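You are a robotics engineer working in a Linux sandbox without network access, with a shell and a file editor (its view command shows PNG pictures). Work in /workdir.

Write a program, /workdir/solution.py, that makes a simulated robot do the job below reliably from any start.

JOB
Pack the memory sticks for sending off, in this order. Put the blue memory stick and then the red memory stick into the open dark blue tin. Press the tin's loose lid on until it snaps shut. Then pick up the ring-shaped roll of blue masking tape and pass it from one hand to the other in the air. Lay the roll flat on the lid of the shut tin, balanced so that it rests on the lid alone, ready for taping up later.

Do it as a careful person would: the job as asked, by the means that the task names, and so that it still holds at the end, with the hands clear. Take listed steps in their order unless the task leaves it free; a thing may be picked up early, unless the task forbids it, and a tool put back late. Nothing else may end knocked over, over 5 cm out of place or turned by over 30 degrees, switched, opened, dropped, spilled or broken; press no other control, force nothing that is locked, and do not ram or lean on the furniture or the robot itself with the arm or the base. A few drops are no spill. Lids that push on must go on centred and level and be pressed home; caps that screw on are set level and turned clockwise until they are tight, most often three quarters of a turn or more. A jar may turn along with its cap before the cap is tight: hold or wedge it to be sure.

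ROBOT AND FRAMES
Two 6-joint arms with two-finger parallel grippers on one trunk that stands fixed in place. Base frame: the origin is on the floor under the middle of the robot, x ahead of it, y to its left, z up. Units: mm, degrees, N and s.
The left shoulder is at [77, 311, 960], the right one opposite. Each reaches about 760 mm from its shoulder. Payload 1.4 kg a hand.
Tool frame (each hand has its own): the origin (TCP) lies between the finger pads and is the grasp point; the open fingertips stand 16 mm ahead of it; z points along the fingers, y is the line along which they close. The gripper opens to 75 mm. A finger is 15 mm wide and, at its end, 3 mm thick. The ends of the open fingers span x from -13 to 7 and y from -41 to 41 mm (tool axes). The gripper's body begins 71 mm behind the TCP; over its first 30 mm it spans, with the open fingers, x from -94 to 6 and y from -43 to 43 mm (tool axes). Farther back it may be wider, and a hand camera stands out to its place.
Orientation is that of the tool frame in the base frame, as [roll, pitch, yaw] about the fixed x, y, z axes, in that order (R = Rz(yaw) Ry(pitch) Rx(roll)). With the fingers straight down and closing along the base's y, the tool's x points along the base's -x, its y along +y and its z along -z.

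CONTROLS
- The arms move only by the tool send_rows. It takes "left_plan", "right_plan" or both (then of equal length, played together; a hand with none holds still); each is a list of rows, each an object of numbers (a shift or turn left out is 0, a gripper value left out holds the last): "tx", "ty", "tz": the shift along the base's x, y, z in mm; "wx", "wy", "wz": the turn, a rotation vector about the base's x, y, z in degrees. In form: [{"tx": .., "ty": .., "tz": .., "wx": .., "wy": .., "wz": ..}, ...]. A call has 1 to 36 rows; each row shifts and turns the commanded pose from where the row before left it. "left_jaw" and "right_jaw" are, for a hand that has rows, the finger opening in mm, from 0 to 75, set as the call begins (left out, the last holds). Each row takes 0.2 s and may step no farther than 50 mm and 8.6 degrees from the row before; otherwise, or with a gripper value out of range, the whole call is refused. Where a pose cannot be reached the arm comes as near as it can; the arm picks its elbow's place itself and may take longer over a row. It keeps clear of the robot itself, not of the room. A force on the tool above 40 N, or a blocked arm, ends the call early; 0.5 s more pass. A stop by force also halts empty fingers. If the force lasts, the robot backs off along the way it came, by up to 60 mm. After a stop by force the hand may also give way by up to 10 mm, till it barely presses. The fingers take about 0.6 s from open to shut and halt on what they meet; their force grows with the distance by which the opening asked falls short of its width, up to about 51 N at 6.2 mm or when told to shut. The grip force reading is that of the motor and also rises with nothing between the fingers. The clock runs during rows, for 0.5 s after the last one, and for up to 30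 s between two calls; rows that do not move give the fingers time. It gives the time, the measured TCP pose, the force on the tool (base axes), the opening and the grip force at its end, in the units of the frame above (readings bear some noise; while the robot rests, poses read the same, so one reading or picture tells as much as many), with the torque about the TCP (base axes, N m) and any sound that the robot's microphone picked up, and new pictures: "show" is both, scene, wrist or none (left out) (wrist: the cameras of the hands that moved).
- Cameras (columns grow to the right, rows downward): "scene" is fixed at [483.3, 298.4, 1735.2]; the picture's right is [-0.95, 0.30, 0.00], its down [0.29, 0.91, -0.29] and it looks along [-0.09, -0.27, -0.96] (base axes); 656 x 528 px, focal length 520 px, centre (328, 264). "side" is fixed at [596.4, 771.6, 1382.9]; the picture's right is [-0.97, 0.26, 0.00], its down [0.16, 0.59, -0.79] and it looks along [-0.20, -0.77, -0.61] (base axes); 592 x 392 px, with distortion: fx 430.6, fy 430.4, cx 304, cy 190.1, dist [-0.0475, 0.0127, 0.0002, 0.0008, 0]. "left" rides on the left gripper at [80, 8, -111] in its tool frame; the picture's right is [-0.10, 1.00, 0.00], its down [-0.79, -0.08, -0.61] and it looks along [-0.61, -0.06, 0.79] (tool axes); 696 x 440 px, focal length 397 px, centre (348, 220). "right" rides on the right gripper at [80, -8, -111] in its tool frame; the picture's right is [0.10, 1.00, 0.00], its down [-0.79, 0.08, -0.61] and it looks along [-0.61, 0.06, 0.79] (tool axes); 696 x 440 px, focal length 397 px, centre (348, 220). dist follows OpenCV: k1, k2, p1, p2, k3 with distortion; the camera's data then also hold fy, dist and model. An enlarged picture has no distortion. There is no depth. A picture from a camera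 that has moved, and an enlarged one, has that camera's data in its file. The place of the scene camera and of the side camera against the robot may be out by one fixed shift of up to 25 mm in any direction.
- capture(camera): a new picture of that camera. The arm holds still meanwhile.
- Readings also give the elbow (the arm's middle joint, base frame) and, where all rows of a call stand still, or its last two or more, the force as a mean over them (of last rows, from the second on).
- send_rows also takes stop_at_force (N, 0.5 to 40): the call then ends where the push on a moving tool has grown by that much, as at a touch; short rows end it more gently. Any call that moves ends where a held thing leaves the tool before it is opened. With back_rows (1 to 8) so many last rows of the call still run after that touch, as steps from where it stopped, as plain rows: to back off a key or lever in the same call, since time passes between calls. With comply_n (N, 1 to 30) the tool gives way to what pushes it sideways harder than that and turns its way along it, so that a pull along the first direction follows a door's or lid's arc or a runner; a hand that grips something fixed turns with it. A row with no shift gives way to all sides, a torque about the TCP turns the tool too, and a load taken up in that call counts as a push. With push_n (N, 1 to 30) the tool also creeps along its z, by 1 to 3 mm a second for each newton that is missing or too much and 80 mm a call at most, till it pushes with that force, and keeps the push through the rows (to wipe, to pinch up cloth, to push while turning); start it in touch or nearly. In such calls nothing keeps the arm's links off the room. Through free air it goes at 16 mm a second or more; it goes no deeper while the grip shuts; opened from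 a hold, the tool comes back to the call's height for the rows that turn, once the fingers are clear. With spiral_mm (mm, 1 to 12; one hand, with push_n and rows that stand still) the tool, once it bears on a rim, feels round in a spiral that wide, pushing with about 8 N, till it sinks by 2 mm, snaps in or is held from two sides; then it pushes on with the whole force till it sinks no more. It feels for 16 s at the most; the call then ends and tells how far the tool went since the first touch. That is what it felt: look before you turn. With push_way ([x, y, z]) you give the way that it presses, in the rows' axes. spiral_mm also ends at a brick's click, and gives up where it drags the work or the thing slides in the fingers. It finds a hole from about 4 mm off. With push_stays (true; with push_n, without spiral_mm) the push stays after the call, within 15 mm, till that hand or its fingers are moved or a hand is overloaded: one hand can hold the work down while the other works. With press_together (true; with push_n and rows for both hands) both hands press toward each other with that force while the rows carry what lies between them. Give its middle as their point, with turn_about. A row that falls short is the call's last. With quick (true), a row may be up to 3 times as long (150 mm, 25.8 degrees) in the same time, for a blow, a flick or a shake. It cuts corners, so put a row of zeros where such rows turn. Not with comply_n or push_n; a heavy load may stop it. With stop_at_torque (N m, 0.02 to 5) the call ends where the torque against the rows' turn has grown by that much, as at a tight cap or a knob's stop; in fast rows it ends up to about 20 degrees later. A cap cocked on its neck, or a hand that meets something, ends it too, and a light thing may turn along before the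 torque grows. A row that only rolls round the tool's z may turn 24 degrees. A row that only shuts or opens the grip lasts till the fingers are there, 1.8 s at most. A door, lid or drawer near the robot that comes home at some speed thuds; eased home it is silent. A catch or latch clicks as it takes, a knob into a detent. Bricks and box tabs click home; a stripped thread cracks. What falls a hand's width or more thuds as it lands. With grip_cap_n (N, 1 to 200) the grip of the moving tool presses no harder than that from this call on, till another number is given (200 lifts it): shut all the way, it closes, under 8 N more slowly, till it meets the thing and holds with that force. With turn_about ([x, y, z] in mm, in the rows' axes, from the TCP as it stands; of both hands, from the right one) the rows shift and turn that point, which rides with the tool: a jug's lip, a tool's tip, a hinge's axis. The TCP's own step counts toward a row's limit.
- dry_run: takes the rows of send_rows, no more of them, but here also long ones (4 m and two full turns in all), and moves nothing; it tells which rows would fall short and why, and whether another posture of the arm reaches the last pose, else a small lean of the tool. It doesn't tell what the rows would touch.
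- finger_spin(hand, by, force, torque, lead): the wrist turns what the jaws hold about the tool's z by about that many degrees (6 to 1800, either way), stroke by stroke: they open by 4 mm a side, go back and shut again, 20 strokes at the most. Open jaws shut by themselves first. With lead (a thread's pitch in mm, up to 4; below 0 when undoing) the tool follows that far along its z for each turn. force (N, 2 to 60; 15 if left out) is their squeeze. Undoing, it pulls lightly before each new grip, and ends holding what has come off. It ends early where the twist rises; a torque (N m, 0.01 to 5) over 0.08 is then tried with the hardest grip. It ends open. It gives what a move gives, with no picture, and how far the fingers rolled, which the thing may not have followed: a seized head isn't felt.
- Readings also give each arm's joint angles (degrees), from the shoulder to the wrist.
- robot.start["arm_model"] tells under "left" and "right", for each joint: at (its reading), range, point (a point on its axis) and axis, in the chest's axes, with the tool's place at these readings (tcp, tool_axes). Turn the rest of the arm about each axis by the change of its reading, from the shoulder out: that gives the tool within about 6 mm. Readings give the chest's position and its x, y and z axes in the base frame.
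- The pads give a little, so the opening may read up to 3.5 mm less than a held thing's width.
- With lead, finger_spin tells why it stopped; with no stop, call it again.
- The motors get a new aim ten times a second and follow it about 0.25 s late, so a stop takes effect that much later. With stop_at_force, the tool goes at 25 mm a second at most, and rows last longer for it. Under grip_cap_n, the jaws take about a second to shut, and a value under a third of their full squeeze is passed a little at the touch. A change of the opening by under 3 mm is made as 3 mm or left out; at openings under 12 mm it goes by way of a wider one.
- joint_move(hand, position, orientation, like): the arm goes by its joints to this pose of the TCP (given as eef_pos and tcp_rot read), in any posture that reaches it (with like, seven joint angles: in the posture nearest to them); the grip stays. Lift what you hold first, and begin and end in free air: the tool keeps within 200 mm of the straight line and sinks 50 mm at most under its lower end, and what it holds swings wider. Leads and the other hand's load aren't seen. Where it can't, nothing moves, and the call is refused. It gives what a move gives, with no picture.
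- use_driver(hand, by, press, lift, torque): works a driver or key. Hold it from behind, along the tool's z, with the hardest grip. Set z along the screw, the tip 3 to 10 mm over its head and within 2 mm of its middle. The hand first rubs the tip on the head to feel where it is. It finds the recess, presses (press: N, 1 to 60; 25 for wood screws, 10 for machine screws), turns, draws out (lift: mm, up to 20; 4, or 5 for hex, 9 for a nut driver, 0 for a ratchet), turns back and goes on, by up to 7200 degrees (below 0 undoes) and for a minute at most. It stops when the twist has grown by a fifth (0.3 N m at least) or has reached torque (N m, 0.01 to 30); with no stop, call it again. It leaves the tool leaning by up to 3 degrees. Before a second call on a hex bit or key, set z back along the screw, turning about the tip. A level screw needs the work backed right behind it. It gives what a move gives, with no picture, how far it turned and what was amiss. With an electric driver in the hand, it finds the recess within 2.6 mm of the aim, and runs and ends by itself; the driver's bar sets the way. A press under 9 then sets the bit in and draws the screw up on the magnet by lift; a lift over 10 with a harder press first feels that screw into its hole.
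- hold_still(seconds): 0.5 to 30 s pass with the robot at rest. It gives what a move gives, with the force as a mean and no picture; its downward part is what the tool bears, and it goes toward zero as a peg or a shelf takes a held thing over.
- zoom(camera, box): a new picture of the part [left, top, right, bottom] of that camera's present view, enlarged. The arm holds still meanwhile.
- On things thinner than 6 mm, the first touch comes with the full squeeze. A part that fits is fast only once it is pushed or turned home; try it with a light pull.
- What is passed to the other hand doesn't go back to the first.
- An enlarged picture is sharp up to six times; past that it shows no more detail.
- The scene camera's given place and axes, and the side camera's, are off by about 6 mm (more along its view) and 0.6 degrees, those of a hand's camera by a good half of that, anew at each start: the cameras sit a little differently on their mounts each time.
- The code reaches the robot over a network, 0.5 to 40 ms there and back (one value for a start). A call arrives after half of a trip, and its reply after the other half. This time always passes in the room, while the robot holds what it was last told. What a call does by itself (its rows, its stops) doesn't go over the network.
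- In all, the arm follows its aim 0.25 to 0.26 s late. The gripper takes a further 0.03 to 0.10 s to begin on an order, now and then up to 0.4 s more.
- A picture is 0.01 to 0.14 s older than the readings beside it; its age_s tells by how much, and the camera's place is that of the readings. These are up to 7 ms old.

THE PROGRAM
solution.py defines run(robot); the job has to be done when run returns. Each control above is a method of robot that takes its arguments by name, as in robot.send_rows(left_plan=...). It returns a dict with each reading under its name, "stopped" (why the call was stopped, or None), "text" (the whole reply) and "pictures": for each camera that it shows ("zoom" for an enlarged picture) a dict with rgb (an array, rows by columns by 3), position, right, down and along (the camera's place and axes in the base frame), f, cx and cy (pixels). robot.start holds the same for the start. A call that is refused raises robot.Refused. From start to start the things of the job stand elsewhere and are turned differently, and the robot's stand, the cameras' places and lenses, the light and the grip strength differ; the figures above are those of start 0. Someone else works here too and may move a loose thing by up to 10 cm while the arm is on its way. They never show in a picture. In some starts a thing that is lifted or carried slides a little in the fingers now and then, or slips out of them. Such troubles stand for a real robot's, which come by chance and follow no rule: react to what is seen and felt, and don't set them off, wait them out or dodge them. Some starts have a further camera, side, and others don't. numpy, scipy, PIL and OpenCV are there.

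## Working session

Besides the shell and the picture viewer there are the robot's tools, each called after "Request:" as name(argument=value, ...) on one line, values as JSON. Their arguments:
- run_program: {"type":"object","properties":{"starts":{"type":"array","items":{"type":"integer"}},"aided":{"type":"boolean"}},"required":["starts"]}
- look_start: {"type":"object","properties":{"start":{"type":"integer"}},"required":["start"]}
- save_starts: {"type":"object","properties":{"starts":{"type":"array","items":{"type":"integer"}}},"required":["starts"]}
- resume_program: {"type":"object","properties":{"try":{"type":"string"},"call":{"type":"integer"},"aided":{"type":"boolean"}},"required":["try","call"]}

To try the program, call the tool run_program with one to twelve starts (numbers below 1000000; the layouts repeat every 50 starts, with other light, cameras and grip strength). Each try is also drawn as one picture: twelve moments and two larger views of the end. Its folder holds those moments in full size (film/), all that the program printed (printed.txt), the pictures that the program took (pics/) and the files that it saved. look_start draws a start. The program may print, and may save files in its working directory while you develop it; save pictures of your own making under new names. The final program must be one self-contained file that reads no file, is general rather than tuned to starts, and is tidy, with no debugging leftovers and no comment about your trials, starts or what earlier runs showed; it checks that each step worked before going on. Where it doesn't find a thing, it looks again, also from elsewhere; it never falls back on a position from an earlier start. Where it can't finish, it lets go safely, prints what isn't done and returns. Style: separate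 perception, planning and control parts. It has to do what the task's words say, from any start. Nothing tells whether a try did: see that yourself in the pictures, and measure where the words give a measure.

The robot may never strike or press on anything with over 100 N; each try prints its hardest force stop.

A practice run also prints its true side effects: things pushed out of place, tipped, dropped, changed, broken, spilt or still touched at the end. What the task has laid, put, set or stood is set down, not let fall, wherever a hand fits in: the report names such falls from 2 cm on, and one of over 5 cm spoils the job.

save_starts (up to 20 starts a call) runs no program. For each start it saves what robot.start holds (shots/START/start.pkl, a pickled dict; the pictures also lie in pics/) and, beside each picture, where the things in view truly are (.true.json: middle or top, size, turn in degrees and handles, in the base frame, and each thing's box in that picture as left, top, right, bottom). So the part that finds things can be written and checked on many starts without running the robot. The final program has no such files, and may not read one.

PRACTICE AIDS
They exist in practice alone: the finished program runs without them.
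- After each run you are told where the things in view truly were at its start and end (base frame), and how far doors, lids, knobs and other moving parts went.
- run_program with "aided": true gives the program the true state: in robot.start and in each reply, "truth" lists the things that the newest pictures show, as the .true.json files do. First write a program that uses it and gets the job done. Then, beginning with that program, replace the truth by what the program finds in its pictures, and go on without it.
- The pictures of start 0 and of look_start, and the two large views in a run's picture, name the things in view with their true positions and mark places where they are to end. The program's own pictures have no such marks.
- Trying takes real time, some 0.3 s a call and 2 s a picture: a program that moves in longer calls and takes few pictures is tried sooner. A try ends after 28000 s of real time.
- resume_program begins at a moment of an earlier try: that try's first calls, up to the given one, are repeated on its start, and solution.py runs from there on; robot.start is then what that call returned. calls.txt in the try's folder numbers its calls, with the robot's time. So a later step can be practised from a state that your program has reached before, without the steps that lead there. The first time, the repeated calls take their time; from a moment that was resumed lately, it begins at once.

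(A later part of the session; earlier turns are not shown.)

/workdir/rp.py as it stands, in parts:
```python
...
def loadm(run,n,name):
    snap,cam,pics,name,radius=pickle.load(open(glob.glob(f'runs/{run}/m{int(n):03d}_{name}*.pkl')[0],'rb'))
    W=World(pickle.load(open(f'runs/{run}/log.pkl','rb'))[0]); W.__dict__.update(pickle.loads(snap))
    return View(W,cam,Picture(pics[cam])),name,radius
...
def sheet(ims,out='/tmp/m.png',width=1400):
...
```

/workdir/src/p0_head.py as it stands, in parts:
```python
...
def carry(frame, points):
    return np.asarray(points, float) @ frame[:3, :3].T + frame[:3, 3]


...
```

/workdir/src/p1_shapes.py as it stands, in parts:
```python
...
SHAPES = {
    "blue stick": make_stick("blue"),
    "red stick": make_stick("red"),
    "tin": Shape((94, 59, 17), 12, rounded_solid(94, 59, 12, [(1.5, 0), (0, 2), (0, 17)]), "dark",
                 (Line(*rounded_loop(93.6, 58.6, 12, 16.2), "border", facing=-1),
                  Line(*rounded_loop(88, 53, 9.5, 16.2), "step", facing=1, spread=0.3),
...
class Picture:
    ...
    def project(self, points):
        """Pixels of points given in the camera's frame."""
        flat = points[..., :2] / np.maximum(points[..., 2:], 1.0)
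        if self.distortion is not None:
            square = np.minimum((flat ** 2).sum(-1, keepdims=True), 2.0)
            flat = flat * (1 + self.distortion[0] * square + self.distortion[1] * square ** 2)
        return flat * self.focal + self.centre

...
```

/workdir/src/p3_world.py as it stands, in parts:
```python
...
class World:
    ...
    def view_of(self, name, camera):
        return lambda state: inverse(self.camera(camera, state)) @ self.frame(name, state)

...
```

```bash
cd /workdir && cat src/p6* src/p7*
```

```text
# ======================================================================================
# Control: one arm
# ======================================================================================

class Arm:
    """Brings a hand to true poses, making up for the readings' errors and the joints' friction."""

    FRICTION = np.array([0.25, 0.78, 0.6, 0.35, 0.2, 0.3])      # degrees by which a joint trails
    STIFFNESS = np.radians([80, 80, 80, 10, 10, 10])            # N m for each degree
    SHAKE = 2.2 * FRICTION * (1, 1, -1, 1, 1, 1)

    def __init__(self, robot, world, hand):
        self.robot, self.world, self.hand = robot, world, hand
        self.kinematics = world.kinematics[hand]
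        self.command = world.readings[hand]     # where the tool would be read without friction
        self.reply = None

    @property
    def tool(self):
        return self.world.tool(self.hand)

    @property
    def opening(self):
        return self.world.openings[self.hand]

    @property
    def heard(self):
        return str(self.reply.get("heard"))

    def send(self, commands, opening=None, **options):
        """Plays a list of commanded poses, and tells whether it got to the end."""
        steps = []
        for command in commands:
            way = difference(command, self.command)
            for left in range(int(max(length(way[:3]) / 48, length(way[3:]) / 8.3)) + 1, 0, -1):
                steps.append(np.round(difference(command, self.command) / left, 1))
                self.command = nudged(self.command, steps[-1])
        for first in range(0, len(steps), 36):
            rows = [dict(zip(("tx", "ty", "tz", "wx", "wy", "wz"), step.tolist())) for step in steps[first:first + 36]]
            if opening is not None:
                options[f"{self.hand}_jaw"] = float(opening)
            try:
                self.reply = self.robot.send_rows(**{f"{self.hand}_plan": rows}, **options)
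            except self.robot.Refused as refusal:
                self.command = self.world.readings[self.hand]
                raise StepFailed(f"a move was refused: {refusal}") from refusal
            self.world.note(self.reply)
            if self.reply["stopped"] or "out of reach" in self.reply["text"]:
                self.command = self.world.readings[self.hand]
                return False
        return True

    def joints_for(self, goal):
        joints = self.world.joints_for(self.hand, goal)
        if joints is None or self.kinematics.room(joints) < 0:
            raise StepFailed(f"the {self.hand} arm cannot reach {np.round(goal[:3, 3])}")
        return joints

    def path_to(self, goal, pace):
        """Commands that lead the joints evenly to a true pose, each ahead by its friction."""
        now, forward = self.world.joints[self.hand], self.kinematics.forward
        way = self.joints_for(goal) - now
        told = self.kinematics.joints_for(self.command)
        lead = np.where(np.abs(way) > 0.06, np.sign(way) * self.FRICTION, 0 if told is None else told - now)
        samples = [forward(now + part * way) for part in np.linspace(0, 1, 11)]
        steps = np.array([difference(after, before) for before, after in zip(samples, samples[1:])])
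        count = 15 * max(np.linalg.norm(steps[:, :3], axis=1).max() / pace,
                         np.linalg.norm(steps[:, 3:], axis=1).max() / 8)
        parts = np.linspace(0, 1, int(count) + 3)
        parts = parts * parts * (3 - 2 * parts)
        points, errors = bulk(self.world, self.hand, self.opening), self.world.joint_errors(self.hand)
        lowest = np.array([carry(forward(now + errors + part * way), points)[:, 2].min() for part in parts])
        commands = []
        for part, dip in zip(parts, (1 - parts) * lowest[0] + parts * lowest[-1] - lowest):
            command = forward(now + lead + part * way)
            lifted = raised(command, max(dip, 0))
            commands.append(lifted if self.kinematics.slack(lifted) > 0 else command)
        return commands

    def move(self, goal, pace=35, opening=None, **options):
        if not self.send(self.path_to(goal, pace), opening, **options):
            raise StepFailed(f"the {self.hand} arm was stopped: {self.reply['stopped'] or 'out of reach'}")

    def settle(self, goal):
        """Shakes the joints free of their friction at a true pose; needs 10 mm of room below."""
        joints = self.joints_for(goal)
        swings = [self.kinematics.forward(joints + self.SHAKE * size * (-1) ** k)
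                  for k, size in enumerate(np.linspace(1, 0, 11))]
        if self.send(swings):
            self.command = nudged(self.command, 0.7 * difference(self.world.readings[self.hand], self.command))

    def push_down(self, force):
        """Winds the joints up so that the fingertips, which must be in touch, push straight down."""
        joints, forward = self.world.joints[self.hand], self.kinematics.forward
        true = joints + self.world.joint_errors(self.hand)
        rises = np.array([(forward(true + 0.1 * unit) - forward(true))[2] @ (*TIP, 1) for unit in np.eye(6)])
        lead = -force * rises / np.radians(0.1) / 1000 / self.STIFFNESS
        return self.send([forward(joints + lead + np.clip(lead, -self.FRICTION, self.FRICTION))] * 2)

    def set_jaw(self, opening, **options):
        self.send([self.command] * 4, opening, **options)


# ======================================================================================
# Control: handling things
# ======================================================================================

class Worker:
    """Looks at, picks, places, presses and passes things, and checks each move."""

    OVERSHOOT = 2.5         # by which a hand aims below what it is to touch

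    def __init__(self, robot):
        self.world = World(robot.start)
        self.eyes = Eyes(robot, self.world)
        self.planner = Planner(self.world)
        self.arms = {hand: Arm(robot, self.world, hand) for hand in HANDS}
        self.holding = None         # the transfer under way and where its thing was taken from

    def park(self, *hands):
        for hand in hands:
            goal = self.planner.parked(hand)
            if length(difference(goal, self.arms[hand].tool)[:3]) > 40:
                self.arms[hand].move(goal, pace=45)

    def take_turn(self, hand):
        self.park(*[other for other in HANDS if other != hand])
        return self.arms[hand]

    def overviews(self):
        """Views of the desk, the handiest first."""
        self.park(*HANDS)
        for camera in self.world.fixed_cameras:
            yield self.eyes.view(camera)
        for hand in HANDS:
            for viewpoint in self.planner.sweep(hand):
                self.take_turn(hand).move(viewpoint)
                yield self.eyes.view(hand)

    def look(self, arm, name=None, radius=0):
        """Measures the hand's load and a thing; with a radius to seek it in, fails if the thing isn't there."""
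        world, view = self.world, self.eyes.view(arm.hand)
        if world.load(arm.hand):
            view.measure(world.load(arm.hand), 15)
        else:
            view.measure_fingers()
        if name in SHAPES and not view.measure(name, radius) and radius:
            if world.bearer(name) not in HANDS:
                world.forget(name)
            raise StepFailed(f"the {name} is not where it was")
        return view

    def inspect(self, hand, name):
        arm = self.take_turn(hand)
        arm.move(self.planner.viewpoint(hand, name), opening=OPEN)
        return self.look(arm, name, 120)

    def home_in(self, arm, goal, name, tolerance):
        """Settles a hand at goal(), a pose that follows from what its camera sees of a thing."""
        for _ in range(5):
            arm.move(goal(), pace=15)
            arm.settle(goal())
            self.look(arm, name)
            miss = difference(goal(), arm.tool)
            if length(miss[:2]) < tolerance and abs(miss[2]) < 3 and length(miss[3:]) < 2:
                return
            if length(miss[:3]) > 20:
                break
        if length(miss[:3]) > 4:
            raise StepFailed(f"the {arm.hand} hand could not be lined up with the {name}")

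    def come_down(self, arm, goal, name, opening, tolerance=2.0):
        """Brings a hand over goal(), lines it up there and lowers it."""
        planner = self.planner
        arm.move(planner.over(arm.hand, goal()), opening=None if self.world.load(arm.hand) else opening)
        height = planner.hover_height(arm.hand, goal(), opening)
        self.home_in(arm, lambda: raised(goal(), height), name, tolerance)
        arm.move(raised(goal(), -self.OVERSHOOT), pace=8)
        if arm.tool[2, 3] > goal()[2, 3] + 5:
            raise StepFailed(f"the {arm.hand} hand met something on its way down")

    def rise(self, arm):
        arm.move(self.planner.over(arm.hand, arm.tool), pace=15)

    def grasp(self, arm, name, grip):
        """Shuts the fingers on a thing, which centres it between them."""
        arm.set_jaw(0, grip_cap_n=grip.force)
        if abs(arm.opening - grip.width) > 4.5:
            arm.set_jaw(grip.opening)
            raise StepFailed(f"the {arm.hand} hand did not get hold of the {name}")
        held = inverse(arm.tool) @ self.world.frame(name)
        held[1, 3] = inverse(grip.tool)[1, 3]
        self.world.put(name, arm.tool @ held, arm.hand, LOOSE)

    def pick(self, plan):
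        arm, origin = self.arms[plan.hand], self.world.frame(plan.name)
        self.come_down(arm, lambda: self.world.frame(plan.name) @ plan.grip.tool, plan.name, plan.grip.opening)
        self.grasp(arm, plan.name, plan.grip)
        self.holding = plan, origin
        self.rise(arm)
        self.look(arm)

    def bring(self, plan, tolerance=2.0):
        """Lowers a held thing onto its bearer, after a look past it; gives the transfer as it was done."""
        world, planner, arm, name = self.world, self.planner, self.arms[plan.hand], plan.name

        def goal():
            return world.frame(plan.bearer) @ plan.goal @ inverse(world.on_bearer(name))

        if plan.bearer != "desk":
            arm.move(planner.beside(plan.hand, name, goal()))
            view = self.look(arm, plan.bearer, 120)
            for stick in STICKS:
                if name in STICKS and world.bearer(stick) == "tin":
                    world.loosen(stick, NUDGED)
                    view.measure(stick, 30)
            plan = planner.complete([planner.as_held(plan)], planner.layout(), plan.bearer, GOALS[name], planner.TIGHT)
            if plan is None:
                raise StepFailed(f"the {name} cannot be put in its place as it is held")
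        self.come_down(arm, goal, plan.bearer, release_opening(name, plan.grip), tolerance)
        return plan

    def release(self, plan):
        world, arm = self.world, self.arms[plan.hand]
        landed, level = world.frame(plan.name), (world.frame(plan.bearer) @ plan.goal)[2, 3]
        arm.set_jaw(release_opening(plan.name, plan.grip))
        world.put(plan.name, flat_pose(*landed[:2, 3], level, yaw_of(landed)), plan.bearer,
                  NUDGED if plan.bearer == "desk" else LOOSE)
        self.rise(arm)

    def press_on(self, plan):
        """Sets the lid on the tin and, still holding it, presses harder and harder till it is heard to snap."""
        world, arm = self.world, self.arms[plan.hand]
        for _ in range(4):
            plan, snapped = self.bring(plan, tolerance=1.1), False
            if length((world.frame("lid") - world.frame("tin"))[:2, 3]) < 2.2:
                snapped = any(arm.push_down(force) and "snap" in arm.heard for force in (6, 12, 17, 22, 28))
                arm.push_down(1)
            if snapped:
                return plan
            world.loosen("tin", NUDGED)
            world.loosen("lid", SLIPPED / 3)
            self.rise(arm)
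        raise StepFailed("the lid did not snap")

    def hand_over(self, plan):
        """Passes the roll in the air: the taker grips its wall from the other face, and only then the giver lets go."""
        world, grip = self.world, plan.then.grip
        giver, taker = self.arms[plan.hand], self.arms[plan.then.hand]
        meeting = world.frame("desk") @ plan.goal
        to_taker, waiting = -meeting[:3, 2], meeting @ TURN_OVER @ grip.tool
        taker.move(shifted(waiting, 45 * waiting[:3, 0] + 55 * to_taker), opening=grip.opening)
        for back in (60, 0):
            giver.move(shifted(meeting @ inverse(world.on_bearer("roll")), -back * to_taker))
        self.look(giver)
        world.put("roll", world.frame("roll") @ TURN_OVER, giver.hand, LOOSE / 2)
        self.look(taker, "roll", 30)

        def goal():
            return world.frame("roll") @ grip.tool

        self.home_in(taker, lambda: shifted(goal(), 32 * to_taker), "roll", 2.0)
        taker.move(goal(), pace=8)
        self.grasp(taker, "roll", grip)
        giver.set_jaw(plan.grip.opening)
        self.holding, self.planner.taker = (plan.then, self.holding[1]), taker.hand
        giver.move(shifted(giver.tool, -60 * to_taker), pace=15)
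        self.park(giver.hand)
        self.look(taker)

    def put_down(self, arm):
        """Sets a hand's load on a free spot or, if that fails, on whatever is below it."""
        world, load = self.world, self.world.load(arm.hand)
        if load == "roll" and world.on_bearer(load)[2, 2] > 0:
            world.put(load, world.frame(load) @ TURN_OVER, arm.hand, LOOSE)
        try:
            self.rise(arm)
            self.look(arm)
            self.release(self.bring(self.planner.set_aside(*self.holding)))
        except StepFailed:
            lowest = carry(arm.tool, bulk(world, arm.hand, arm.opening))[:, 2].min()
            arm.send(arm.path_to(raised(arm.tool, world.desk() - lowest), 8), stop_at_force=12)
            arm.set_jaw(OPEN)
            world.forget(load)
            raise

    def free_hands(self):
        """After a failure: draws the empty hands back and sets down what is still held."""
        world = self.world
        for arm in self.arms.values():
            if world.load(arm.hand) and arm.opening < self.holding[0].grip.width - 8:
                world.forget(world.load(arm.hand))
            if not world.load(arm.hand) and arm.tool[2, 3] < world.desk() + 180:
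                arm.move(shifted(arm.tool, -50 * arm.tool[:3, 2]), pace=15)
                self.park(arm.hand)
        for arm in self.arms.values():
            if world.load(arm.hand):
                self.put_down(arm)


# ======================================================================================
# The job
# ======================================================================================

class Job:
    """Takes the steps in their order, and takes a step anew from what is then seen if it fails."""

    STEPS = {"blue stick": "putting the blue memory stick into the tin",
             "red stick": "putting the red memory stick into the tin",
             "lid": "pressing the lid shut",
             "roll": "passing the roll over and laying it on the lid"}

    def __init__(self, robot):
        self.worker = Worker(robot)
        self.world, self.planner = self.worker.world, self.worker.planner
        self.done = set()
        self.last_hand = None

    def to_do(self):
        self.done -= {name for name in self.done if self.world.bearer(name) == "desk"}
        return [name for name in self.STEPS if name not in self.done]

    def locate(self, needed):
        """Seeks whatever has been lost track of, from one view after another till the needed things are found."""
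        world, eyes = self.world, self.worker.eyes
        names = ("shut tin", "roll") if "lid" in self.done else ("roll", "tin", "lid", *STICKS)
        for view in self.worker.overviews():
            for name in names:
                if name not in world.anchors:
                    bearer = BEARERS.get(name)
                    handled = self.last_hand and bearer in world.anchors
                    guesses = [(raised(world.frame(bearer), GOALS[name][0][2, 3]), bearer)] if handled else []
                    eyes.find(name, view, guesses)
            if view.camera == "scene":
                self.planner.is_free = eyes.free_desk(view)
            if all(name in world.anchors for name in needed):
                return
        raise StepFailed("not found: " + ", ".join(name for name in needed if name not in world.anchors))

    def check(self, name):
        """Looks whether a thing lies in or on its bearer as it should; if not, it counts as lying about."""
        world, worker = self.world, self.worker
        if name not in STICKS:
            worker.inspect(self.last_hand, name)
        elif not worker.inspect(self.last_hand, "tin").measure(name, 30):
            world.forget(name)
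            raise StepFailed(f"the {name} is not to be seen in the tin")
        frame = world.on_bearer(name)
        x, y, z = carry(frame, SHAPES[name].body).T
        inside = outside_by(x, y, 88, 53, 9.5).max() < 3 and z.max() < 17
        balanced = length(frame[:2, 3]) < 8 and tilt_of(frame) < 5
        if not (name in STICKS and inside or name == "roll" and balanced):
            world.put(name, world.frame(name), "desk", LOOSE)
            raise StepFailed(f"the {name} does not sit as it should")
        self.done.add(name)

    def carry_out(self, plan):
        world, worker = self.world, self.worker
        worker.pick(plan)
        if plan.then:
            worker.hand_over(plan)
            plan = plan.then
        self.last_hand = plan.hand
        if plan.name == "lid" and plan.bearer == "tin":
            plan = worker.press_on(plan)
            self.done.add("lid")
            worker.release(plan)
            lid = world.frame("lid")
            world.forget("tin")
            world.put("shut tin", flat_pose(*lid[:2, 3], world.desk(), yaw_of(lid)), "desk", ROUGH)
        else:
            worker.release(worker.bring(plan))

    def advance(self):
        """Does what is due next."""
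        world, worker, names = self.world, self.worker, self.to_do()
        needed = [names[0], BEARERS[names[0]]]
        if any(name not in world.anchors for name in needed):
            self.locate(needed)
        elif self.last_hand is None:
            self.last_hand = self.planner.nearest_hand("tin")
            worker.inspect(self.last_hand, "tin")
        elif world.bearer(names[0]) != "desk":
            self.check(names[0])
        else:
            plan = self.planner.next_transfer(names)
            planned_at = world.frame(plan.name)
            worker.inspect(plan.hand, plan.name)
            if length(difference(world.frame(plan.name), planned_at)) < 12:
                self.carry_out(plan)

    def run(self):
        failures, in_trouble = 0, False
        for _ in range(80):
            try:
                if in_trouble:
                    self.worker.free_hands()
                    in_trouble = False
                if not self.to_do() or failures > 10:
                    break
                self.advance()
            except StepFailed as trouble:
                print(f"Trouble: {trouble}.")
                failures, in_trouble = failures + 1, True
                if failures > 14:
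                    break
        self.worker.park(*HANDS)
        for name in self.to_do():
            print(f"Not done: {self.STEPS[name]}.")


def run(robot):
    Job(robot).run()
```

```bash
cd /workdir && cat exp/dev2.py rp.py lg.py bd.sh bf.sh; ls runs/014_start0 | head -50
```

```text
import pickle, sys, time, traceback
np.set_printoptions(precision=1,suppress=True,linewidth=170)
class Spy:
    def __init__(s,robot):
        s.r=robot; s.start=robot.start; s.Refused=robot.Refused; s.log=[dict(robot.start,call='start')]; s.truth={}; s.n=0; s.see(robot.start); s.clock=0
    def see(s,rep):
        for t in rep.get('truth') or []:
            k={'tin':'tin','tin lid':'lid','masking tape':'roll'}.get(t['name'])
            if k: s.truth[k]=t
        st=[t for t in rep.get('truth') or [] if t['name']=='memory stick']
        if st: s.truth['sticks']=st
    def __getattr__(s,name):
        f=getattr(s.r,name)
        def g(**kw):
            rep=f(**kw); s.n+=1; s.log.append({k:v for k,v in dict(rep,call=name,args=kw).items() if k!='pictures'}); s.see(rep); s.clock=rep.get('clock',s.clock)
            if 'pictures' in rep and rep['pictures']: s.last_pictures=rep['pictures']
            extra=[l for l in rep['text'].split('\n') if not l.startswith(('left_','right_','clock','chest','left joints','right joints'))] if name!='capture' and name!='zoom' else []
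            if extra: print('   #',s.n,' / '.join(extra)[:400])
            return rep
        return g
def desc(F): return f"{F[:3,3]} yaw {yaw_of(F):.1f} tilt {tilt_of(F):.1f}"
SPY=None
def patch(cls,name):
    def deco(f):
        old=getattr(cls,name); setattr(cls,name,lambda self,*a,**k:f(old,self,*a,**k))
    return deco
def truth_of(name,F):
    T=SPY.truth; ts=T.get('sticks',[]) if 'stick' in name else [T[name.replace('shut tin','lid')]] if name.replace('shut tin','lid') in T else []
    if not ts: return ''
    c=carry(F,(0,0,18.5 if name=='shut tin' else SHAPES[name].size[2]/2)); t=min(ts,key=lambda t:length(c-t['centre']))
    return f" ERR {c-t['centre']} {wrap(yaw_of(F)-t['yaw']-(90 if 'stick' in name else 0),180) if name!='roll' else 0:.0f}"
@patch(View,'fit')
def _(old,self,*a,**k):
    f=old(self,*a,**k); self.fits=getattr(self,'fits',[])+[f]; return f
@patch(View,'measure')
def _(old,self,name,radius=0):
    W=self.world; self.fits=[]; v0=W.view_of(name,self.camera)(None); sh=self.shows(name)
    snap=pickle.dumps({k:v for k,v in W.__dict__.items() if k!='kinematics'})
    ok=old(self,name,radius); d=difference(W.view_of(name,self.camera)(None),v0)
    pickle.dump((snap,self.camera,SPY.last_pictures,name,radius),open(f'm{SPY.n:03d}_{name.replace(" ","_")}.pkl','wb'))
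    print(f"    {SPY.n} {self.camera[0]} {name}@{W.bearer(name)} {'ok' if ok else 'NO'} sh{sh:.1f}",' '.join(f'{f.support:.2f}/{f.count}' for f in self.fits),f"d{length(d[:3]):.1f}/{length(d[3:]):.1f}",desc(W.frame(name) if W.bearer(name)=='desk' else W.on_bearer(name)),truth_of(name,W.frame(name)))
    return ok
@patch(View,'measure_fingers')
def _(old,self):
    ok=old(self)
    if not ok: print('    ',SPY.n,'fingers NO')
    return ok
@patch(Eyes,'find')
def _(old,self,name,view,guesses=()):
    ok=old(self,name,view,guesses); print('  find',SPY.n,view.camera,name,desc(self.world.frame(name)) if ok else 'NO',self.world.bearer(name)); return ok
@patch(Planner,'next_transfer')
def _(old,self,names):
    t=old(self,names); print(f"PLAN #{SPY.n} t={SPY.clock:.0f} {t.hand} {t.name} -> {t.bearer} {desc(t.goal)} pitch {np.degrees(np.arcsin(-t.grip.tool[2,0])):.0f} open {t.grip.opening} merit {t.merit:.0f}",t.then.grip.style if t.then else ''); return t
@patch(Worker,'home_in')
def _(old,self,arm,goal,name,*a):
    old(self,arm,goal,name,*a); print('  homed',SPY.n,difference(goal(),arm.tool))
@patch(Worker,'come_down')
def _(old,self,arm,goal,name,*a):
    try: old(self,arm,goal,name,*a)
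    finally:
        try: print('  down',SPY.n,difference(goal(),arm.tool),'F',arm.reply[arm.hand+'_contact_force'])
        except KeyError: pass
@patch(Arm,'set_jaw')
def _(old,self,opening,**k):
    old(self,opening,**k); print('  jaw',SPY.n,self.hand,opening,'->',self.opening,'grip',self.reply[self.hand+'_gripper_force'],'F',self.reply[self.hand+'_contact_force'])
@patch(Arm,'push_down')
def _(old,self,force):
    ok=old(self,force); T=SPY.truth; print('  push',SPY.n,force,self.tool[:3,3],'F',self.reply[self.hand+'_contact_force'],*[(T[k]['centre'],T[k]['foot_top_z'][0]) for k in ('tin','lid') if k in T]); return ok
@patch(Job,'check')
def _(old,self,name):
    print('FINISH',SPY.n,name); old(self,name)
def run(robot):
    global SPY
    real=sys.stdout; sys.stdout=open('out.txt','w'); SPY=Spy(robot); t0=time.time()
    try: main(SPY)
    except Exception: traceback.print_exc(file=sys.stdout)
    finally:
        pickle.dump(SPY.log,open('log.pkl','wb')); print('END calls',SPY.n,'clock',SPY.clock,'real',round(time.time()-t0)); sys.stdout.flush()
        print(''.join(l[:150] for l in open('out.txt') if l.startswith(('Trouble','Not done','END','Traceback'))),file=real)
def main(robot): Job(robot).run()
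# replay a measurement: rp.py run file [radius]
import pickle,sys,glob
for f in ('p0_head','p1_shapes','p2_find','p3_world','p4_eyes','p5_plan'): exec(open(f'src/{f}.py').read())
np.set_printoptions(precision=1,suppress=True,linewidth=170)
def loadm(run,n,name):
    snap,cam,pics,name,radius=pickle.load(open(glob.glob(f'runs/{run}/m{int(n):03d}_{name}*.pkl')[0],'rb'))
    W=World(pickle.load(open(f'runs/{run}/log.pkl','rb'))[0]); W.__dict__.update(pickle.loads(snap))
    return View(W,cam,Picture(pics[cam])),name,radius
def draw(V,name,views,zoom=3):
    P=V.picture; hid=V.hidden(name); im=P.rgb.copy(); im[hid>0]*=0.6
    im=cv2.resize(im.astype(np.uint8),None,fx=zoom,fy=zoom,interpolation=cv2.INTER_CUBIC); allp=[]
    for view,col in views:
        for pts,across,kind,colour,sp in thing_lines(P,name,view):
            px=P.project(carry(view,pts)); allp.append(px)
            if not len(px): continue
            t,found=P.seek(px,across,2.5,kind,colour)
            for p,f in zip(px,found): cv2.circle(im,tuple((p*zoom).astype(int).tolist()),2 if f else 1,col if f else (255,0,255),-1)
    a=np.vstack(allp); lo=np.maximum(a.min(0)-25,0)*zoom; hi=(a.max(0)+25)*zoom
    return im[int(lo[1]):int(hi[1]),int(lo[0]):int(hi[0])]
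def sheet(ims,out='/tmp/m.png',width=1400):
    rows=[[]]; 
    for im in ims:
        if sum(i.shape[1] for i in rows[-1])+im.shape[1]>width and rows[-1]: rows.append([])
        rows[-1].append(im)
    M=np.zeros((sum(max(i.shape[0] for i in r) for r in rows),max(sum(i.shape[1] for i in r) for r in rows),3),np.uint8); y=0
    for r in rows:
        x=0
        for i in r: M[y:y+i.shape[0],x:x+i.shape[1]]=i; x+=i.shape[1]
        y+=max(i.shape[0] for i in r)
    cv2.imwrite(out,M[...,::-1])
if __name__=='__main__':
    ims=[]
    for a in sys.argv[2:]:
        run=sys.argv[1]
        if '/' in a: run,a=a.split('/')
        V,name,radius=loadm(run,*a.split(':')); W=V.world; va=W.view_of(name,V.camera); v0=va(None); f=V.fit(name)
        print(a,name,'plain',round(f.support,2),f.count,'surprise',round(W.surprise(f,*V.expect(name)),1),round(W.surprise(f,*V.expect(name,ROUGH)),1),difference(W.camera(V.camera)@f.view,W.frame(name)),'sd',np.sqrt(np.diag(W.expect(va)[1])))
        if radius:
            s=V.sight(name,radius); g=V.fit(name,s.frame,ROUGH); print('   sight',round(s.score,2),difference(s.frame,W.frame(name)),round(g.support,2),g.count,'surprise',round(W.surprise(g,*V.expect(name)),1),round(W.surprise(g,*V.expect(name,ROUGH)),1))
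        ok=V.measure(name,radius); print('   ->',ok,W.on_bearer(name)[:3,3],round(yaw_of(W.on_bearer(name))),round(tilt_of(W.on_bearer(name)),1))
        ims.append(draw(V,name,[(va(None) if ok else f.view,(0,255,0))],2))
    sheet(ims)
import pickle,sys,numpy as np
np.set_printoptions(precision=1,suppress=True,linewidth=200)
L=pickle.load(open(f'runs/{sys.argv[1]}/log.pkl','rb')); a,b=int(sys.argv[2]),int(sys.argv[3]); h=sys.argv[4] if len(sys.argv)>4 else 'right'
want=sys.argv[5].split(',') if len(sys.argv)>5 else ['tin','tin lid']
for i in range(a,min(b+1,len(L))):
    r=L[i]; s=f"{i} {r['call'][:4]}"
    if h+'_eef_pos' in r: s+=f" t{r['clock']} {np.array(r[h+'_eef_pos'])} F{np.array(r[h+'_contact_force'])} o{r[h+'_opening']} g{r[h+'_gripper_force']} {r.get('heard') or ''} {r['stopped'] or ''}"
    for t in r.get('truth') or []:
        if t['name'] in want: s+=f" | {t['name'][-5:]} {np.array(t['centre']).astype(int)} y{t['yaw']:.0f} t{t['tilt']} {t['foot_top_z']}"
    print(s)
#!/bin/bash
# dev build: job + logging (+ optional exp file);  bf.sh = final build
cd /workdir; cat src/p[0-7]*.py exp/dev2.py ${1:+exp/$1.py} > solution.py; python3 -c "import solution"
#!/bin/bash
cd /workdir; cat src/p[0-7]*.py > solution.py; python3 -c "import solution"
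calls.txt
film
film.png
log.pkl
m010_tin.pkl
m013_blue_stick.pkl
m017_blue_stick.pkl
m020_blue_stick.pkl
m023_blue_stick.pkl
m027_blue_stick.pkl
m029_blue_stick.pkl
m029_tin.pkl
m033_blue_stick.pkl
m033_tin.pkl
m038_blue_stick.pkl
m038_tin.pkl
m048_blue_stick.pkl
m048_tin.pkl
m057_blue_stick.pkl
m057_tin.pkl
m066_blue_stick.pkl
m066_tin.pkl
m076_blue_stick.pkl
m076_tin.pkl
m086_blue_stick.pkl
m086_tin.pkl
m096_blue_stick.pkl
m096_tin.pkl
m099_red_stick.pkl
m103_red_stick.pkl
m106_red_stick.pkl
m110_red_stick.pkl
m112_blue_stick.pkl
m112_red_stick.pkl
m112_tin.pkl
m116_red_stick.pkl
m116_tin.pkl
m121_red_stick.pkl
m121_tin.pkl
m125_tin.pkl
m129_tin.pkl
m132_tin.pkl
m136_tin.pkl
m140_tin.pkl
m143_tin.pkl
m146_tin.pkl
m151_red_stick.pkl
m159_red_stick.pkl
m159_tin.pkl
m167_red_stick.pkl
```

```bash
cd /workdir && grep -v "^   #" runs/014_start0/out.txt | cut -c1-190 | head -120; python3 rp.py 014_start0 38:blue 48:blue 112:blue 121:red 159:red 222:roll
```

```text
  find 3 scene roll [561.  264.7 748.7] yaw -0.9 tilt 0.0 desk
  find 4 scene tin [465.6 -10.5 748.8] yaw 84.3 tilt 0.0 desk
  find 5 scene lid [ 511.  -192.4  748.6] yaw 0.6 tilt 0.0 desk
  find 6 scene blue stick [498.4  84.9 748.6] yaw 90.6 tilt 0.0 desk
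  find 8 scene red stick [ 512.1 -274.2  748.6] yaw 90.6 tilt 0.0 desk
    10 r tin@desk ok sh1.0 0.55/107 0.52/101 0.89/160 d24.1/3.0 [455.4   5.4 752.4] yaw 84.0 tilt 0.1  ERR [-10.6   6.4   2.9] 0
PLAN #10 t=15 left blue stick -> tin [ 0. 12.  4.] yaw 0.0 tilt 0.0 pitch 17 open 72 merit 29 
     13 fingers NO
    13 l blue stick@desk ok sh1.0 1.00/73 d4.4/2.6 [489.6 103.6 752. ] yaw 90.4 tilt 0.0  ERR [-10.4   5.6   2. ] 0
    17 l blue stick@desk ok sh1.0 1.00/98 d3.3/1.0 [493.4 102.7 750.4] yaw 90.2 tilt 0.0  ERR [-6.6  4.7  0.4] 0
    20 l blue stick@desk ok sh1.0 1.00/104 d1.6/0.6 [495.  101.9 750.4] yaw 90.0 tilt 0.0  ERR [-5.   3.9  0.4] 0
    23 l blue stick@desk ok sh1.0 1.00/104 d0.3/0.5 [495.7 101.6 750.4] yaw 90.0 tilt 0.0  ERR [-4.3  3.6  0.4] -0
  homed 23 [ 0.5 -0.1 -1.5  0.1  0.3  0.1]
  down 24 [ 0.6  0.8 -0.2  0.1  0.2 -0.1] F [-3.1, 1.1, 3.4]
  jaw 25 left 0 -> 55.1 grip 19.1 F [-4.7, 2.0, 3.4]
    27 l blue stick@left ok sh0.9 1.00/94 d1.4/2.6 [ 1.2  0.  17.8] yaw 89.5 tilt 19.2  ERR [-3.   3.5 -0.2] 1
    29 l blue stick@left ok sh0.9 1.00/93 d0.1/0.6 [ 1.2  0.1 17.8] yaw 89.3 tilt 19.8  ERR [-3.   7.8 -0.2] 2
    29 l tin@desk ok sh0.6 0.75/103 0.77/105 0.77/105 0.58/80 0.72/98 0.77/106 0.55/76 d5.1/1.1 [464.5   1.8 750. ] yaw 83.5 tilt 0.1  ERR [-1.5  2.8  0.5] -1
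    33 l blue stick@left ok sh0.8 0.66/61 0.61/57 0.63/59 0.44/47 0.53/59 0.60/56 0.66/61 d0.0/0.2 [ 1.2  0.1 17.7] yaw 89.3 tilt 19.9  ERR [0.2 2.9 2.6] 1
    33 l tin@desk ok sh0.9 0.87/126 d2.4/0.9 [466.    0.5 749.9] yaw 83.5 tilt 0.0  ERR [0.  1.5 0.4] -0
  homed 33 [ 1.  -0.7  0.3  0.   0.7  0.5]
  down 34 [-3.3  2.3 -0.7  0.4  0.7 -0.1] F [-4.0, 2.4, 2.9]
  jaw 35 left 63 -> 63.2 grip 0.0 F [-3.3, 2.6, 2.1]
FINISH 36 blue stick
    38 l tin@desk ok sh1.0 0.81/163 0.82/164 0.83/166 0.86/172 0.86/173 0.86/173 0.88/177 d4.2/1.0 [467.    0.3 750. ] yaw 83.3 tilt 0.1  ERR [-0.  -2.7  0.5] -1
    38 l blue stick@tin NO sh1.0 0.37/26 0.37/26 0.54/38 0.13/10 0.56/40 0.50/36 0.22/11 d0.0/0.0 [ -1.9 -15.8   4. ] yaw 0.1 tilt 0.0  ERR [ 1.4 -2.4  0. ] 1
Trouble: the blue stick is not to be seen in the tin.
  find 46 scene blue stick [481.8  -0.4 754. ] yaw 81.8 tilt 0.0 tin
FINISH 46 blue stick
    48 l tin@desk ok sh1.0 0.83/167 0.89/179 0.88/176 d0.6/0.7 [467.6  -0.2 750.3] yaw 83.3 tilt 0.0  ERR [ 0.6 -3.2  0.8] -1
    48 l blue stick@tin NO sh1.0 0.32/23 0.58/41 0.56/40 0.13/8 0.55/39 0.56/40 0.27/14 d0.0/0.0 [  1.  -14.9   4. ] yaw -1.5 tilt 0.0  ERR [1.4 0.1 0.3] -0
Trouble: the blue stick is not to be seen in the tin.
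  find 55 scene blue stick [482.5  -0.9 754.3] yaw 81.7 tilt 0.0 tin
FINISH 55 blue stick
    57 l tin@desk ok sh1.0 0.90/180 d0.4/0.4 [467.9  -0.5 750.5] yaw 83.3 tilt 0.0  ERR [ 0.9 -3.5  1. ] -1
    57 l blue stick@tin NO sh1.0 0.33/24 0.58/41 0.58/41 0.13/8 0.55/39 0.47/34 0.26/12 d0.0/0.0 [  1.  -14.9   4. ] yaw -1.6 tilt 0.0  ERR [ 1.8 -0.2  0.5] -0
Trouble: the blue stick is not to be seen in the tin.
  find 64 scene blue stick [482.8  -1.2 754.5] yaw 81.7 tilt 0.0 tin
FINISH 64 blue stick
    66 l tin@desk ok sh1.0 0.89/179 d0.6/0.3 [468.1  -0.7 750.6] yaw 83.3 tilt 0.0  ERR [ 1.1 -3.7  1.1] -1
    66 l blue stick@tin NO sh1.0 0.25/18 0.51/37 0.51/37 0.12/8 0.49/35 0.50/36 0.31/20 d0.0/0.0 [  1.  -14.9   4. ] yaw -1.6 tilt 0.0  ERR [ 2.  -0.4  0.6] -0
Trouble: the blue stick is not to be seen in the tin.
  find 74 scene blue stick [483.   -1.4 754.6] yaw 81.8 tilt 0.0 tin
FINISH 74 blue stick
    76 l tin@desk ok sh1.0 0.90/180 d0.8/0.3 [468.3  -0.9 750.7] yaw 83.3 tilt 0.0  ERR [ 1.3 -3.9  1.2] -1
    76 l blue stick@tin NO sh1.0 0.29/21 0.56/40 0.55/39 0.09/5 0.52/37 0.54/38 0.26/12 d0.0/0.0 [  1.  -14.9   4. ] yaw -1.6 tilt 0.0  ERR [ 2.2 -0.6  0.6] -0
Trouble: the blue stick is not to be seen in the tin.
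  find 84 scene blue stick [483.2  -1.6 754.6] yaw 81.8 tilt 0.0 tin
FINISH 84 blue stick
    86 l tin@desk ok sh1.0 0.89/179 d0.4/0.2 [468.4  -0.9 750.7] yaw 83.3 tilt 0.0  ERR [ 1.4 -3.9  1.2] -1
    86 l blue stick@tin NO sh1.0 0.32/23 0.58/41 0.59/42 0.13/8 0.58/41 0.58/42 0.26/12 d0.0/0.0 [  1.  -14.9   4. ] yaw -1.5 tilt 0.0  ERR [ 2.3 -0.7  0.7] -0
Trouble: the blue stick is not to be seen in the tin.
  find 94 scene blue stick [483.2  -1.7 754.7] yaw 81.7 tilt 0.0 tin
FINISH 94 blue stick
    96 l tin@desk ok sh1.0 0.88/177 d0.2/0.2 [468.4  -1.  750.7] yaw 83.3 tilt 0.0  ERR [ 1.4 -4.   1.2] -1
    96 l blue stick@tin ok sh1.0 0.35/25 0.62/45 0.62/45 0.11/6 0.62/45 0.62/45 0.23/10 d3.6/0.3 [ -2.6 -14.8   4. ] yaw -1.3 tilt 0.0  ERR [ 1.8 -4.3  0.7] 0
PLAN #96 t=172 right red stick -> tin [ 0. 12.  4.] yaw 0.0 tilt 0.0 pitch 17 open 72 merit 29 
     99 fingers NO
    99 r red stick@desk ok sh1.0 1.00/72 d5.7/0.4 [ 509.5 -264.1  750.4] yaw 89.6 tilt 0.0  ERR [-0.5 -2.1  0.4] -0
    103 r red stick@desk ok sh1.0 1.00/98 d7.0/0.6 [ 508.1 -265.4  749.5] yaw 89.4 tilt 0.0  ERR [-1.9 -3.4 -0.5] -1
    106 r red stick@desk ok sh1.0 1.00/99 d0.5/0.5 [ 508.  -265.6  749.5] yaw 89.4 tilt 0.0  ERR [-2.  -3.6 -0.5] -1
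  homed 106 [ 0.7  0.3 -0.4  0.3 -0.3  0.3]
  down 107 [ 0.   1.4 -0.2 -0.3 -0.1 -0.1] F [1.6, -0.4, 4.2]
  jaw 108 right 0 -> 55.1 grip 19.7 F [-2.6, 0.4, 4.4]
    110 r red stick@right ok sh0.9 0.92/85 d0.7/1.8 [ 3.6  0.1 17.5] yaw 89.7 tilt 17.0  ERR [-1.5 -5.7 -0.2] 1
    112 r red stick@right ok sh0.8 0.94/87 d0.4/1.6 [ 3.8  0.1 17.1] yaw 89.6 tilt 15.4  ERR [-1.4  2.1  0.2] 1
    112 r tin@desk ok sh0.6 0.67/104 0.71/110 0.85/132 0.75/118 0.77/120 0.64/83 0.87/136 d10.6/2.0 [464.1  -5.4 749.9] yaw 82.6 tilt 0.1  ERR [-2.9 -8.4  0.4] -1
    112 r blue stick@tin NO sh0.0 0.00/0 0.00/0 d0.0/0.0 [ -2.6 -14.8   4. ] yaw -1.3 tilt 0.0  ERR [-2.6 -8.8 -0.1] -1
    116 r red stick@right ok sh0.8 0.95/87 d0.1/0.5 [ 3.8  0.1 17. ] yaw 89.6 tilt 14.8  ERR [-1.8 -8.9  1.8] -0
    116 r tin@desk ok sh0.7 0.94/147 d1.2/0.4 [464.1  -5.5 749.8] yaw 82.6 tilt 0.1  ERR [-2.9 -8.5  0.3] -1
  homed 116 [ 1.5 -0.   2.8  0.5  0.2  0.1]
  down 117 [ 0.2  0.6 -0.2 -0.  -0.1  0.2] F [-2.0, -1.1, 3.1]
  jaw 118 right 63 -> 63.2 grip 0.2 F [1.7, 2.3, 0.5]
FINISH 119 red stick
    121 r tin@desk ok sh1.0 0.79/159 0.79/157 0.81/161 0.79/159 0.87/174 0.84/169 0.81/163 d2.9/0.8 [464.   -5.4 750. ] yaw 82.6 tilt 0.1  ERR [ -3.  -10.4   0.5] -1
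    121 r red stick@tin ok sh1.0 0.50/35 0.58/40 0.56/39 0.53/37 0.56/39 0.61/22 0.57/39 d9.9/2.7 [ 2.4 21.5  3.1] yaw 0.6 tilt 2.5  ERR [-12.1  -7.1  -0.9] -2
Trouble: the red stick does not sit as it should.
PLAN #123 t=227 right tin -> desk [504.   -5.4   0. ] yaw 82.6 tilt 0.0 pitch 24 open 75.0 merit 27 
    125 r tin@desk ok sh0.8 0.86/132 d1.9/0.1 [463.9  -5.5 749.9] yaw 82.6 tilt 0.1  ERR [ -3.1 -10.5   0.4] -1
     129 fingers NO
    129 r tin@desk ok sh1.0 0.98/163 d5.3/1.2 [464.1  -5.4 749.4] yaw 82.6 tilt 0.1  ERR [ -2.9 -10.4  -0.1] -1
    132 r tin@desk ok sh1.0 0.97/161 d0.4/0.1 [464.1  -5.4 749.3] yaw 82.6 tilt 0.1  ERR [ -2.9 -10.4  -0.2] -1
  homed 132 [-0.9 -0.4 -0.6  0.  -0.3  0.3]
  down 133 [-0.7 -1.7  1.5  0.   0.1 -0.1] F [1.1, 0.4, 1.6]
  jaw 134 right 0 -> 58.5 grip 18.2 F [-4.7, -2.9, 1.0]
    136 r tin@right ok sh0.8 0.86/107 d0.8/0.3 [ 4.5  0.1 18.6] yaw -180.0 tilt 23.9  ERR [-3.1 -9.5  0.2] -1
    140 r tin@right ok sh0.8 0.96/121 d0.4/0.1 [ 4.2  0.1 18.8] yaw -179.9 tilt 23.9  ERR [ -1.1 -11.4  -1.1] -1
    143 r tin@right ok sh0.9 0.94/119 d0.1/0.0 [ 4.2  0.1 18.9] yaw -179.9 tilt 23.9  ERR [ -2.  -11.7  -0.9] -1
    146 r tin@right ok sh0.9 0.94/119 d0.1/0.0 [ 4.1  0.1 19. ] yaw -179.9 tilt 23.9  ERR [ -2.  -11.7  -1.5] -1
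  homed 146 [-0.1  0.3 -1.7  0.1 -0.2 -0.1]
  down 147 [ 0.8  0.6  1.5  0.  -0.1  0.1] F [-4.7, -2.4, 2.3]
  jaw 148 right 75.0 -> 74.6 grip 0.1 F [0.8, 0.9, 1.7]
PLAN #149 t=271 right red stick -> tin [ 0. 12.  4.] yaw 0.0 tilt 0.0 pitch 17 open 72 merit 29 
     151 fingers NO
    151 r red stick@desk NO sh1.0 0.00/0 0.00/0 d0.0/0.0 [443.   -0.2 752.5] yaw 83.2 tilt 2.6  ERR [-51.1  -8.1  -1.5] -1
Trouble: the red stick is not where it was.
  find 157 scene red stick [492.5   3.1 753.3] yaw 83.2 tilt 0.0 tin
FINISH 157 red stick
    159 r tin@desk ok sh1.0 0.85/171 d1.9/1.2 [502.7  -5.2 749.3] yaw 81.4 tilt 0.0  ERR [ -3.3 -11.2  -0.2] -2
    159 r red stick@tin NO sh1.0 0.50/36 0.47/33 0.49/34 0.50/35 0.47/33 0.57/21 0.46/32 d0.0/0.0 [ 6. 11.  4.] yaw 1.6 tilt 0.0  ERR [-1.3 -5.6 -0.7] -1
Trouble: the red stick is not to be seen in the tin.
  find 165 scene red stick [492.8   2.4 753.3] yaw 83.1 tilt 0.0 tin
FINISH 165 red stick
    167 r tin@desk ok sh1.0 0.86/172 d0.4/0.5 [502.6  -5.  749.2] yaw 81.3 tilt 0.0  ERR [ -3.4 -11.   -0.3] -2
    167 r red stick@tin NO sh1.0 0.58/41 0.49/34 0.49/34 0.49/34 0.47/33 0.58/21 0.46/32 d0.0/0.0 [ 5.6 10.8  4. ] yaw 1.8 tilt 0.0  ERR [-1.2 -5.8 -0.8] -1
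Trouble: the red stick is not to be seen in the tin.
  find 173 scene red stick [492.9   2.2 753.2] yaw 83.1 tilt 0.0 tin
FINISH 173 red stick
    175 r tin@desk ok sh1.0 0.90/179 d0.4/0.1 [502.6  -5.  749.2] yaw 81.3 tilt 0.0  ERR [ -3.4 -11.   -0.3] -2
    175 r red stick@tin ok sh1.0 0.62/45 0.49/35 0.48/34 0.49/35 0.51/35 0.56/20 0.48/34 d3.2/0.1 [ 2.3 10.6  4. ] yaw 1.7 tilt 0.0  ERR [-1.4 -7.6 -1.1] -1
PLAN #175 t=328 right lid -> tin [ 0.  0. 18.] yaw 0.0 tilt 0.0 pitch 24 open 75.0 merit 28 
    177 r lid@desk ok sh1.0 0.88/248 d5.0/0.9 [ 503.4 -189.4  749.4] yaw -1.5 tilt 0.1  ERR [-6.6 -9.4 -0.1] -1
    181 r lid@desk ok sh1.0 0.88/289 d1.9/0.4 [ 503.3 -189.5  749.6] yaw -1.5 tilt 0.1  ERR [-6.7 -9.5  0.1] -1
  homed 181 [-1.4 -0.6 -1.4  0.6 -0.3  0.5]
  down 182 [ 0.9  0.  -0.   0.3 -0.   0.2] F [-1.0, 0.5, 3.7]
  jaw 183 right 0 -> 60.1 grip 19.4 F [2.8, 1.9, 3.6]
    185 r lid@right ok sh0.8 0.77/228 0.77/228 0.77/230 0.77/229 0.40/125 0.27/85 0.30/95 d1.4/0.6 [ 3.1 -0.1 18.4] yaw 180.0 tilt 24.1  ERR [ -5.4 -10.5  -0.1] -2
    187 r lid@right ok sh0.9 0.78/233 0.77/228 0.77/231 0.77/229 0.42/133 0.77/230 0.28/83 d0.2/0.1 [ 3.2 -0.1 18.3] yaw 180.0 tilt 24.2  ERR [-2.1 -4.1  1. ] -1
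    187 r tin@desk ok sh0.9 0.95/159 d4.9/0.6 [502.   -4.  750.2] yaw 81.0 tilt 0.0  ERR [ -4.  -10.    0.7] -2
    191 r lid@right ok sh0.9 0.83/245 0.84/251 0.83/247 0.83/247 0.36/115 0.84/248 0.34/102 d0.4/0.1 [ 3.5 -0.1 17.9] yaw -180.0 tilt 24.3  ERR [ -0.3 -11.    0.1] -2
38:blue blue stick plain 0.37 26 surprise 3.1 2.7 [-0.7  0.4  1.9  6.1 -0.6 -3.8] sd [2.  2.  2.1 3.  3.  3. ]
   sight 0.58 [-0.9  1.1  0.  -0.  -0.  -8.1] 0.54 38 surprise 1.3 1.0
   -> False [ -1.9 -15.8   4. ] 0 0.0
48:blue blue stick plain 0.32 23 surprise 3.0 0.5 [ 0.3 -0.5 -0.7 -0.1  0.1 -0. ] sd [0.1 0.2 0.7 0.3 0.3 0.2]
   sight 0.58 [-0.3 -2.   0.  -0.  -0.  -6.8] 0.56 40 surprise 24.7 1.3
   -> False [  1.  -14.9   4. ] -2 0.0
112:blue blue stick plain 0.0 0 surprise 0.0 0.0 [-0.  0.  0. -0.  0. -0.] sd [2.  1.2 1.8 0.4 2.1 1.5]
   sight 0.09 [-12.2  -0.2   0.    0.    0.    0.7] 0.0 0 surprise 0.0 0.0
   -> False [ -2.6 -14.8   4. ] -1 0.0
121:red red stick plain 0.5 35 surprise 5.1 4.5 [ 2.   2.6  0.7  2.9 10.   5.1] sd [2.  2.  2.1 3.  3.  3. ]
   sight 0.64 [ 1.3  1.8 -0.  -0.   0.   1.7] 0.56 39 surprise 5.4 4.7
   -> True [ 2.4 21.5  3.1] 1 2.5
159:red red stick plain 0.5 36 surprise 2.8 1.9 [-0.  -3.9 -0.1 -0.1  0.1  0.6] sd [2.  1.2 1.7 0.3 0.7 0.6]
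   sight 0.61 [-0.6 -5.  -0.  -0.   0.  -0.1] 0.49 34 surprise 6.4 1.8
   -> False [ 6. 11.  4.] 2 0.0
222:roll roll plain 0.51 137 surprise 1.6 1.5 [ 3.2 -3.8  1.5  1.2  0.4 -0.6] sd [4.2 3.9 4.4 1.7 2.  1.9]
   sight 0.21 [-0.  -1.7  8.4  0.   0.   0. ] 0.2 54 surprise 2.6 2.4
   -> False [ -7.5 -45.8  -4.5] -149 10.1
```

View /tmp/m.png

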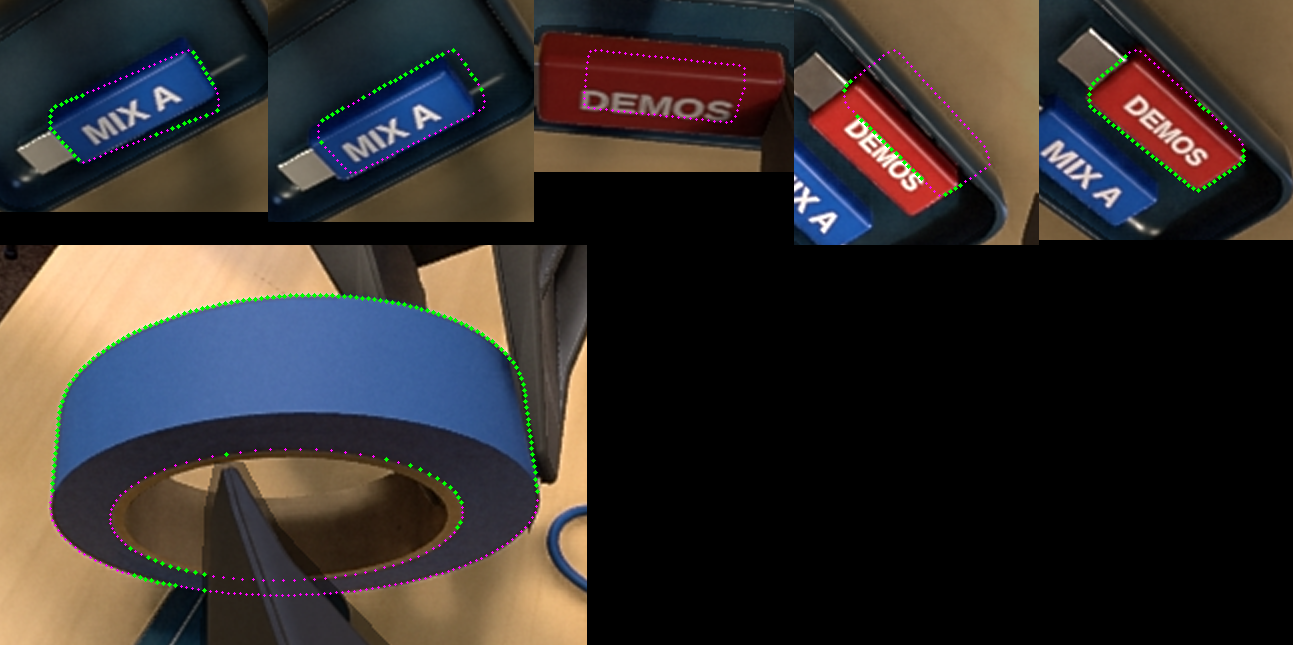

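```bash
cd /workdir && cat > t21.py <<'E'
import sys
sys.argv=['x']
exec(open('rp.py').read().split("if __name__")[0])
ims=[]
for n,name,key in ((48,'blue','blue'),(121,'red','red'),(159,'red','red'),(222,'roll','tape')):
    V,name,r=loadm('014_start0',n,name); P=V.picture; W=V.world
    px=P.project(carry(W.view_of(name,V.camera)(None),SHAPES[name].body)); lo=np.maximum(px.min(0)-30,0).astype(int); hi=(px.max(0)+30).astype(int)
    z=3 if name!='roll' else 1.3
    cut=lambda a:cv2.resize(a[lo[1]:hi[1],lo[0]:hi[0]],None,fx=z,fy=z,interpolation=cv2.INTER_CUBIC)
    ims.append(cut(P.rgb.astype(np.uint8)))
    sm=cv2.GaussianBlur(P.rgb,(0,0),0.8)+4; r,g,b=cv2.split(np.log(sm/P.wood).astype(np.float32))
    ims.append(cut((np.dstack([P.maps[key]]*3)*255).astype(np.uint8)))
    ims.append(cut(np.clip(np.dstack([(b-g)*250]*3),0,255).astype(np.uint8)))
    print(name,P.wood)
    if name=='roll':
        for x,y in ((300,260),(300,230),(200,280),(420,280),(300,180)):
            x=int(lo[0]+ (x-175)*1.0); print(x,y,sm[y,x],(b-r)[y,x],(b-g)[y,x])
sheet(ims)
E
python3 t21.py
```

```text
blue stick [200.1 166.5 113.5]
red stick [257.5 207.7 144. ]
red stick [232.1 184.5 126.1]
roll [221.8 176.4 121. ]
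416 260 [76.8 63.9 48.1] 0.13889056 0.0934121
416 230 [72.7 61.5 46.8] 0.16691744 0.10442686
316 280 [224.9 182.7 131.4] 0.06873496 0.047304627
536 280 [162.7 133.   91.1] 0.027023196 -0.0011089444
416 180 [ 96.3  95.3 110. ] 0.7388375 0.5206289
```

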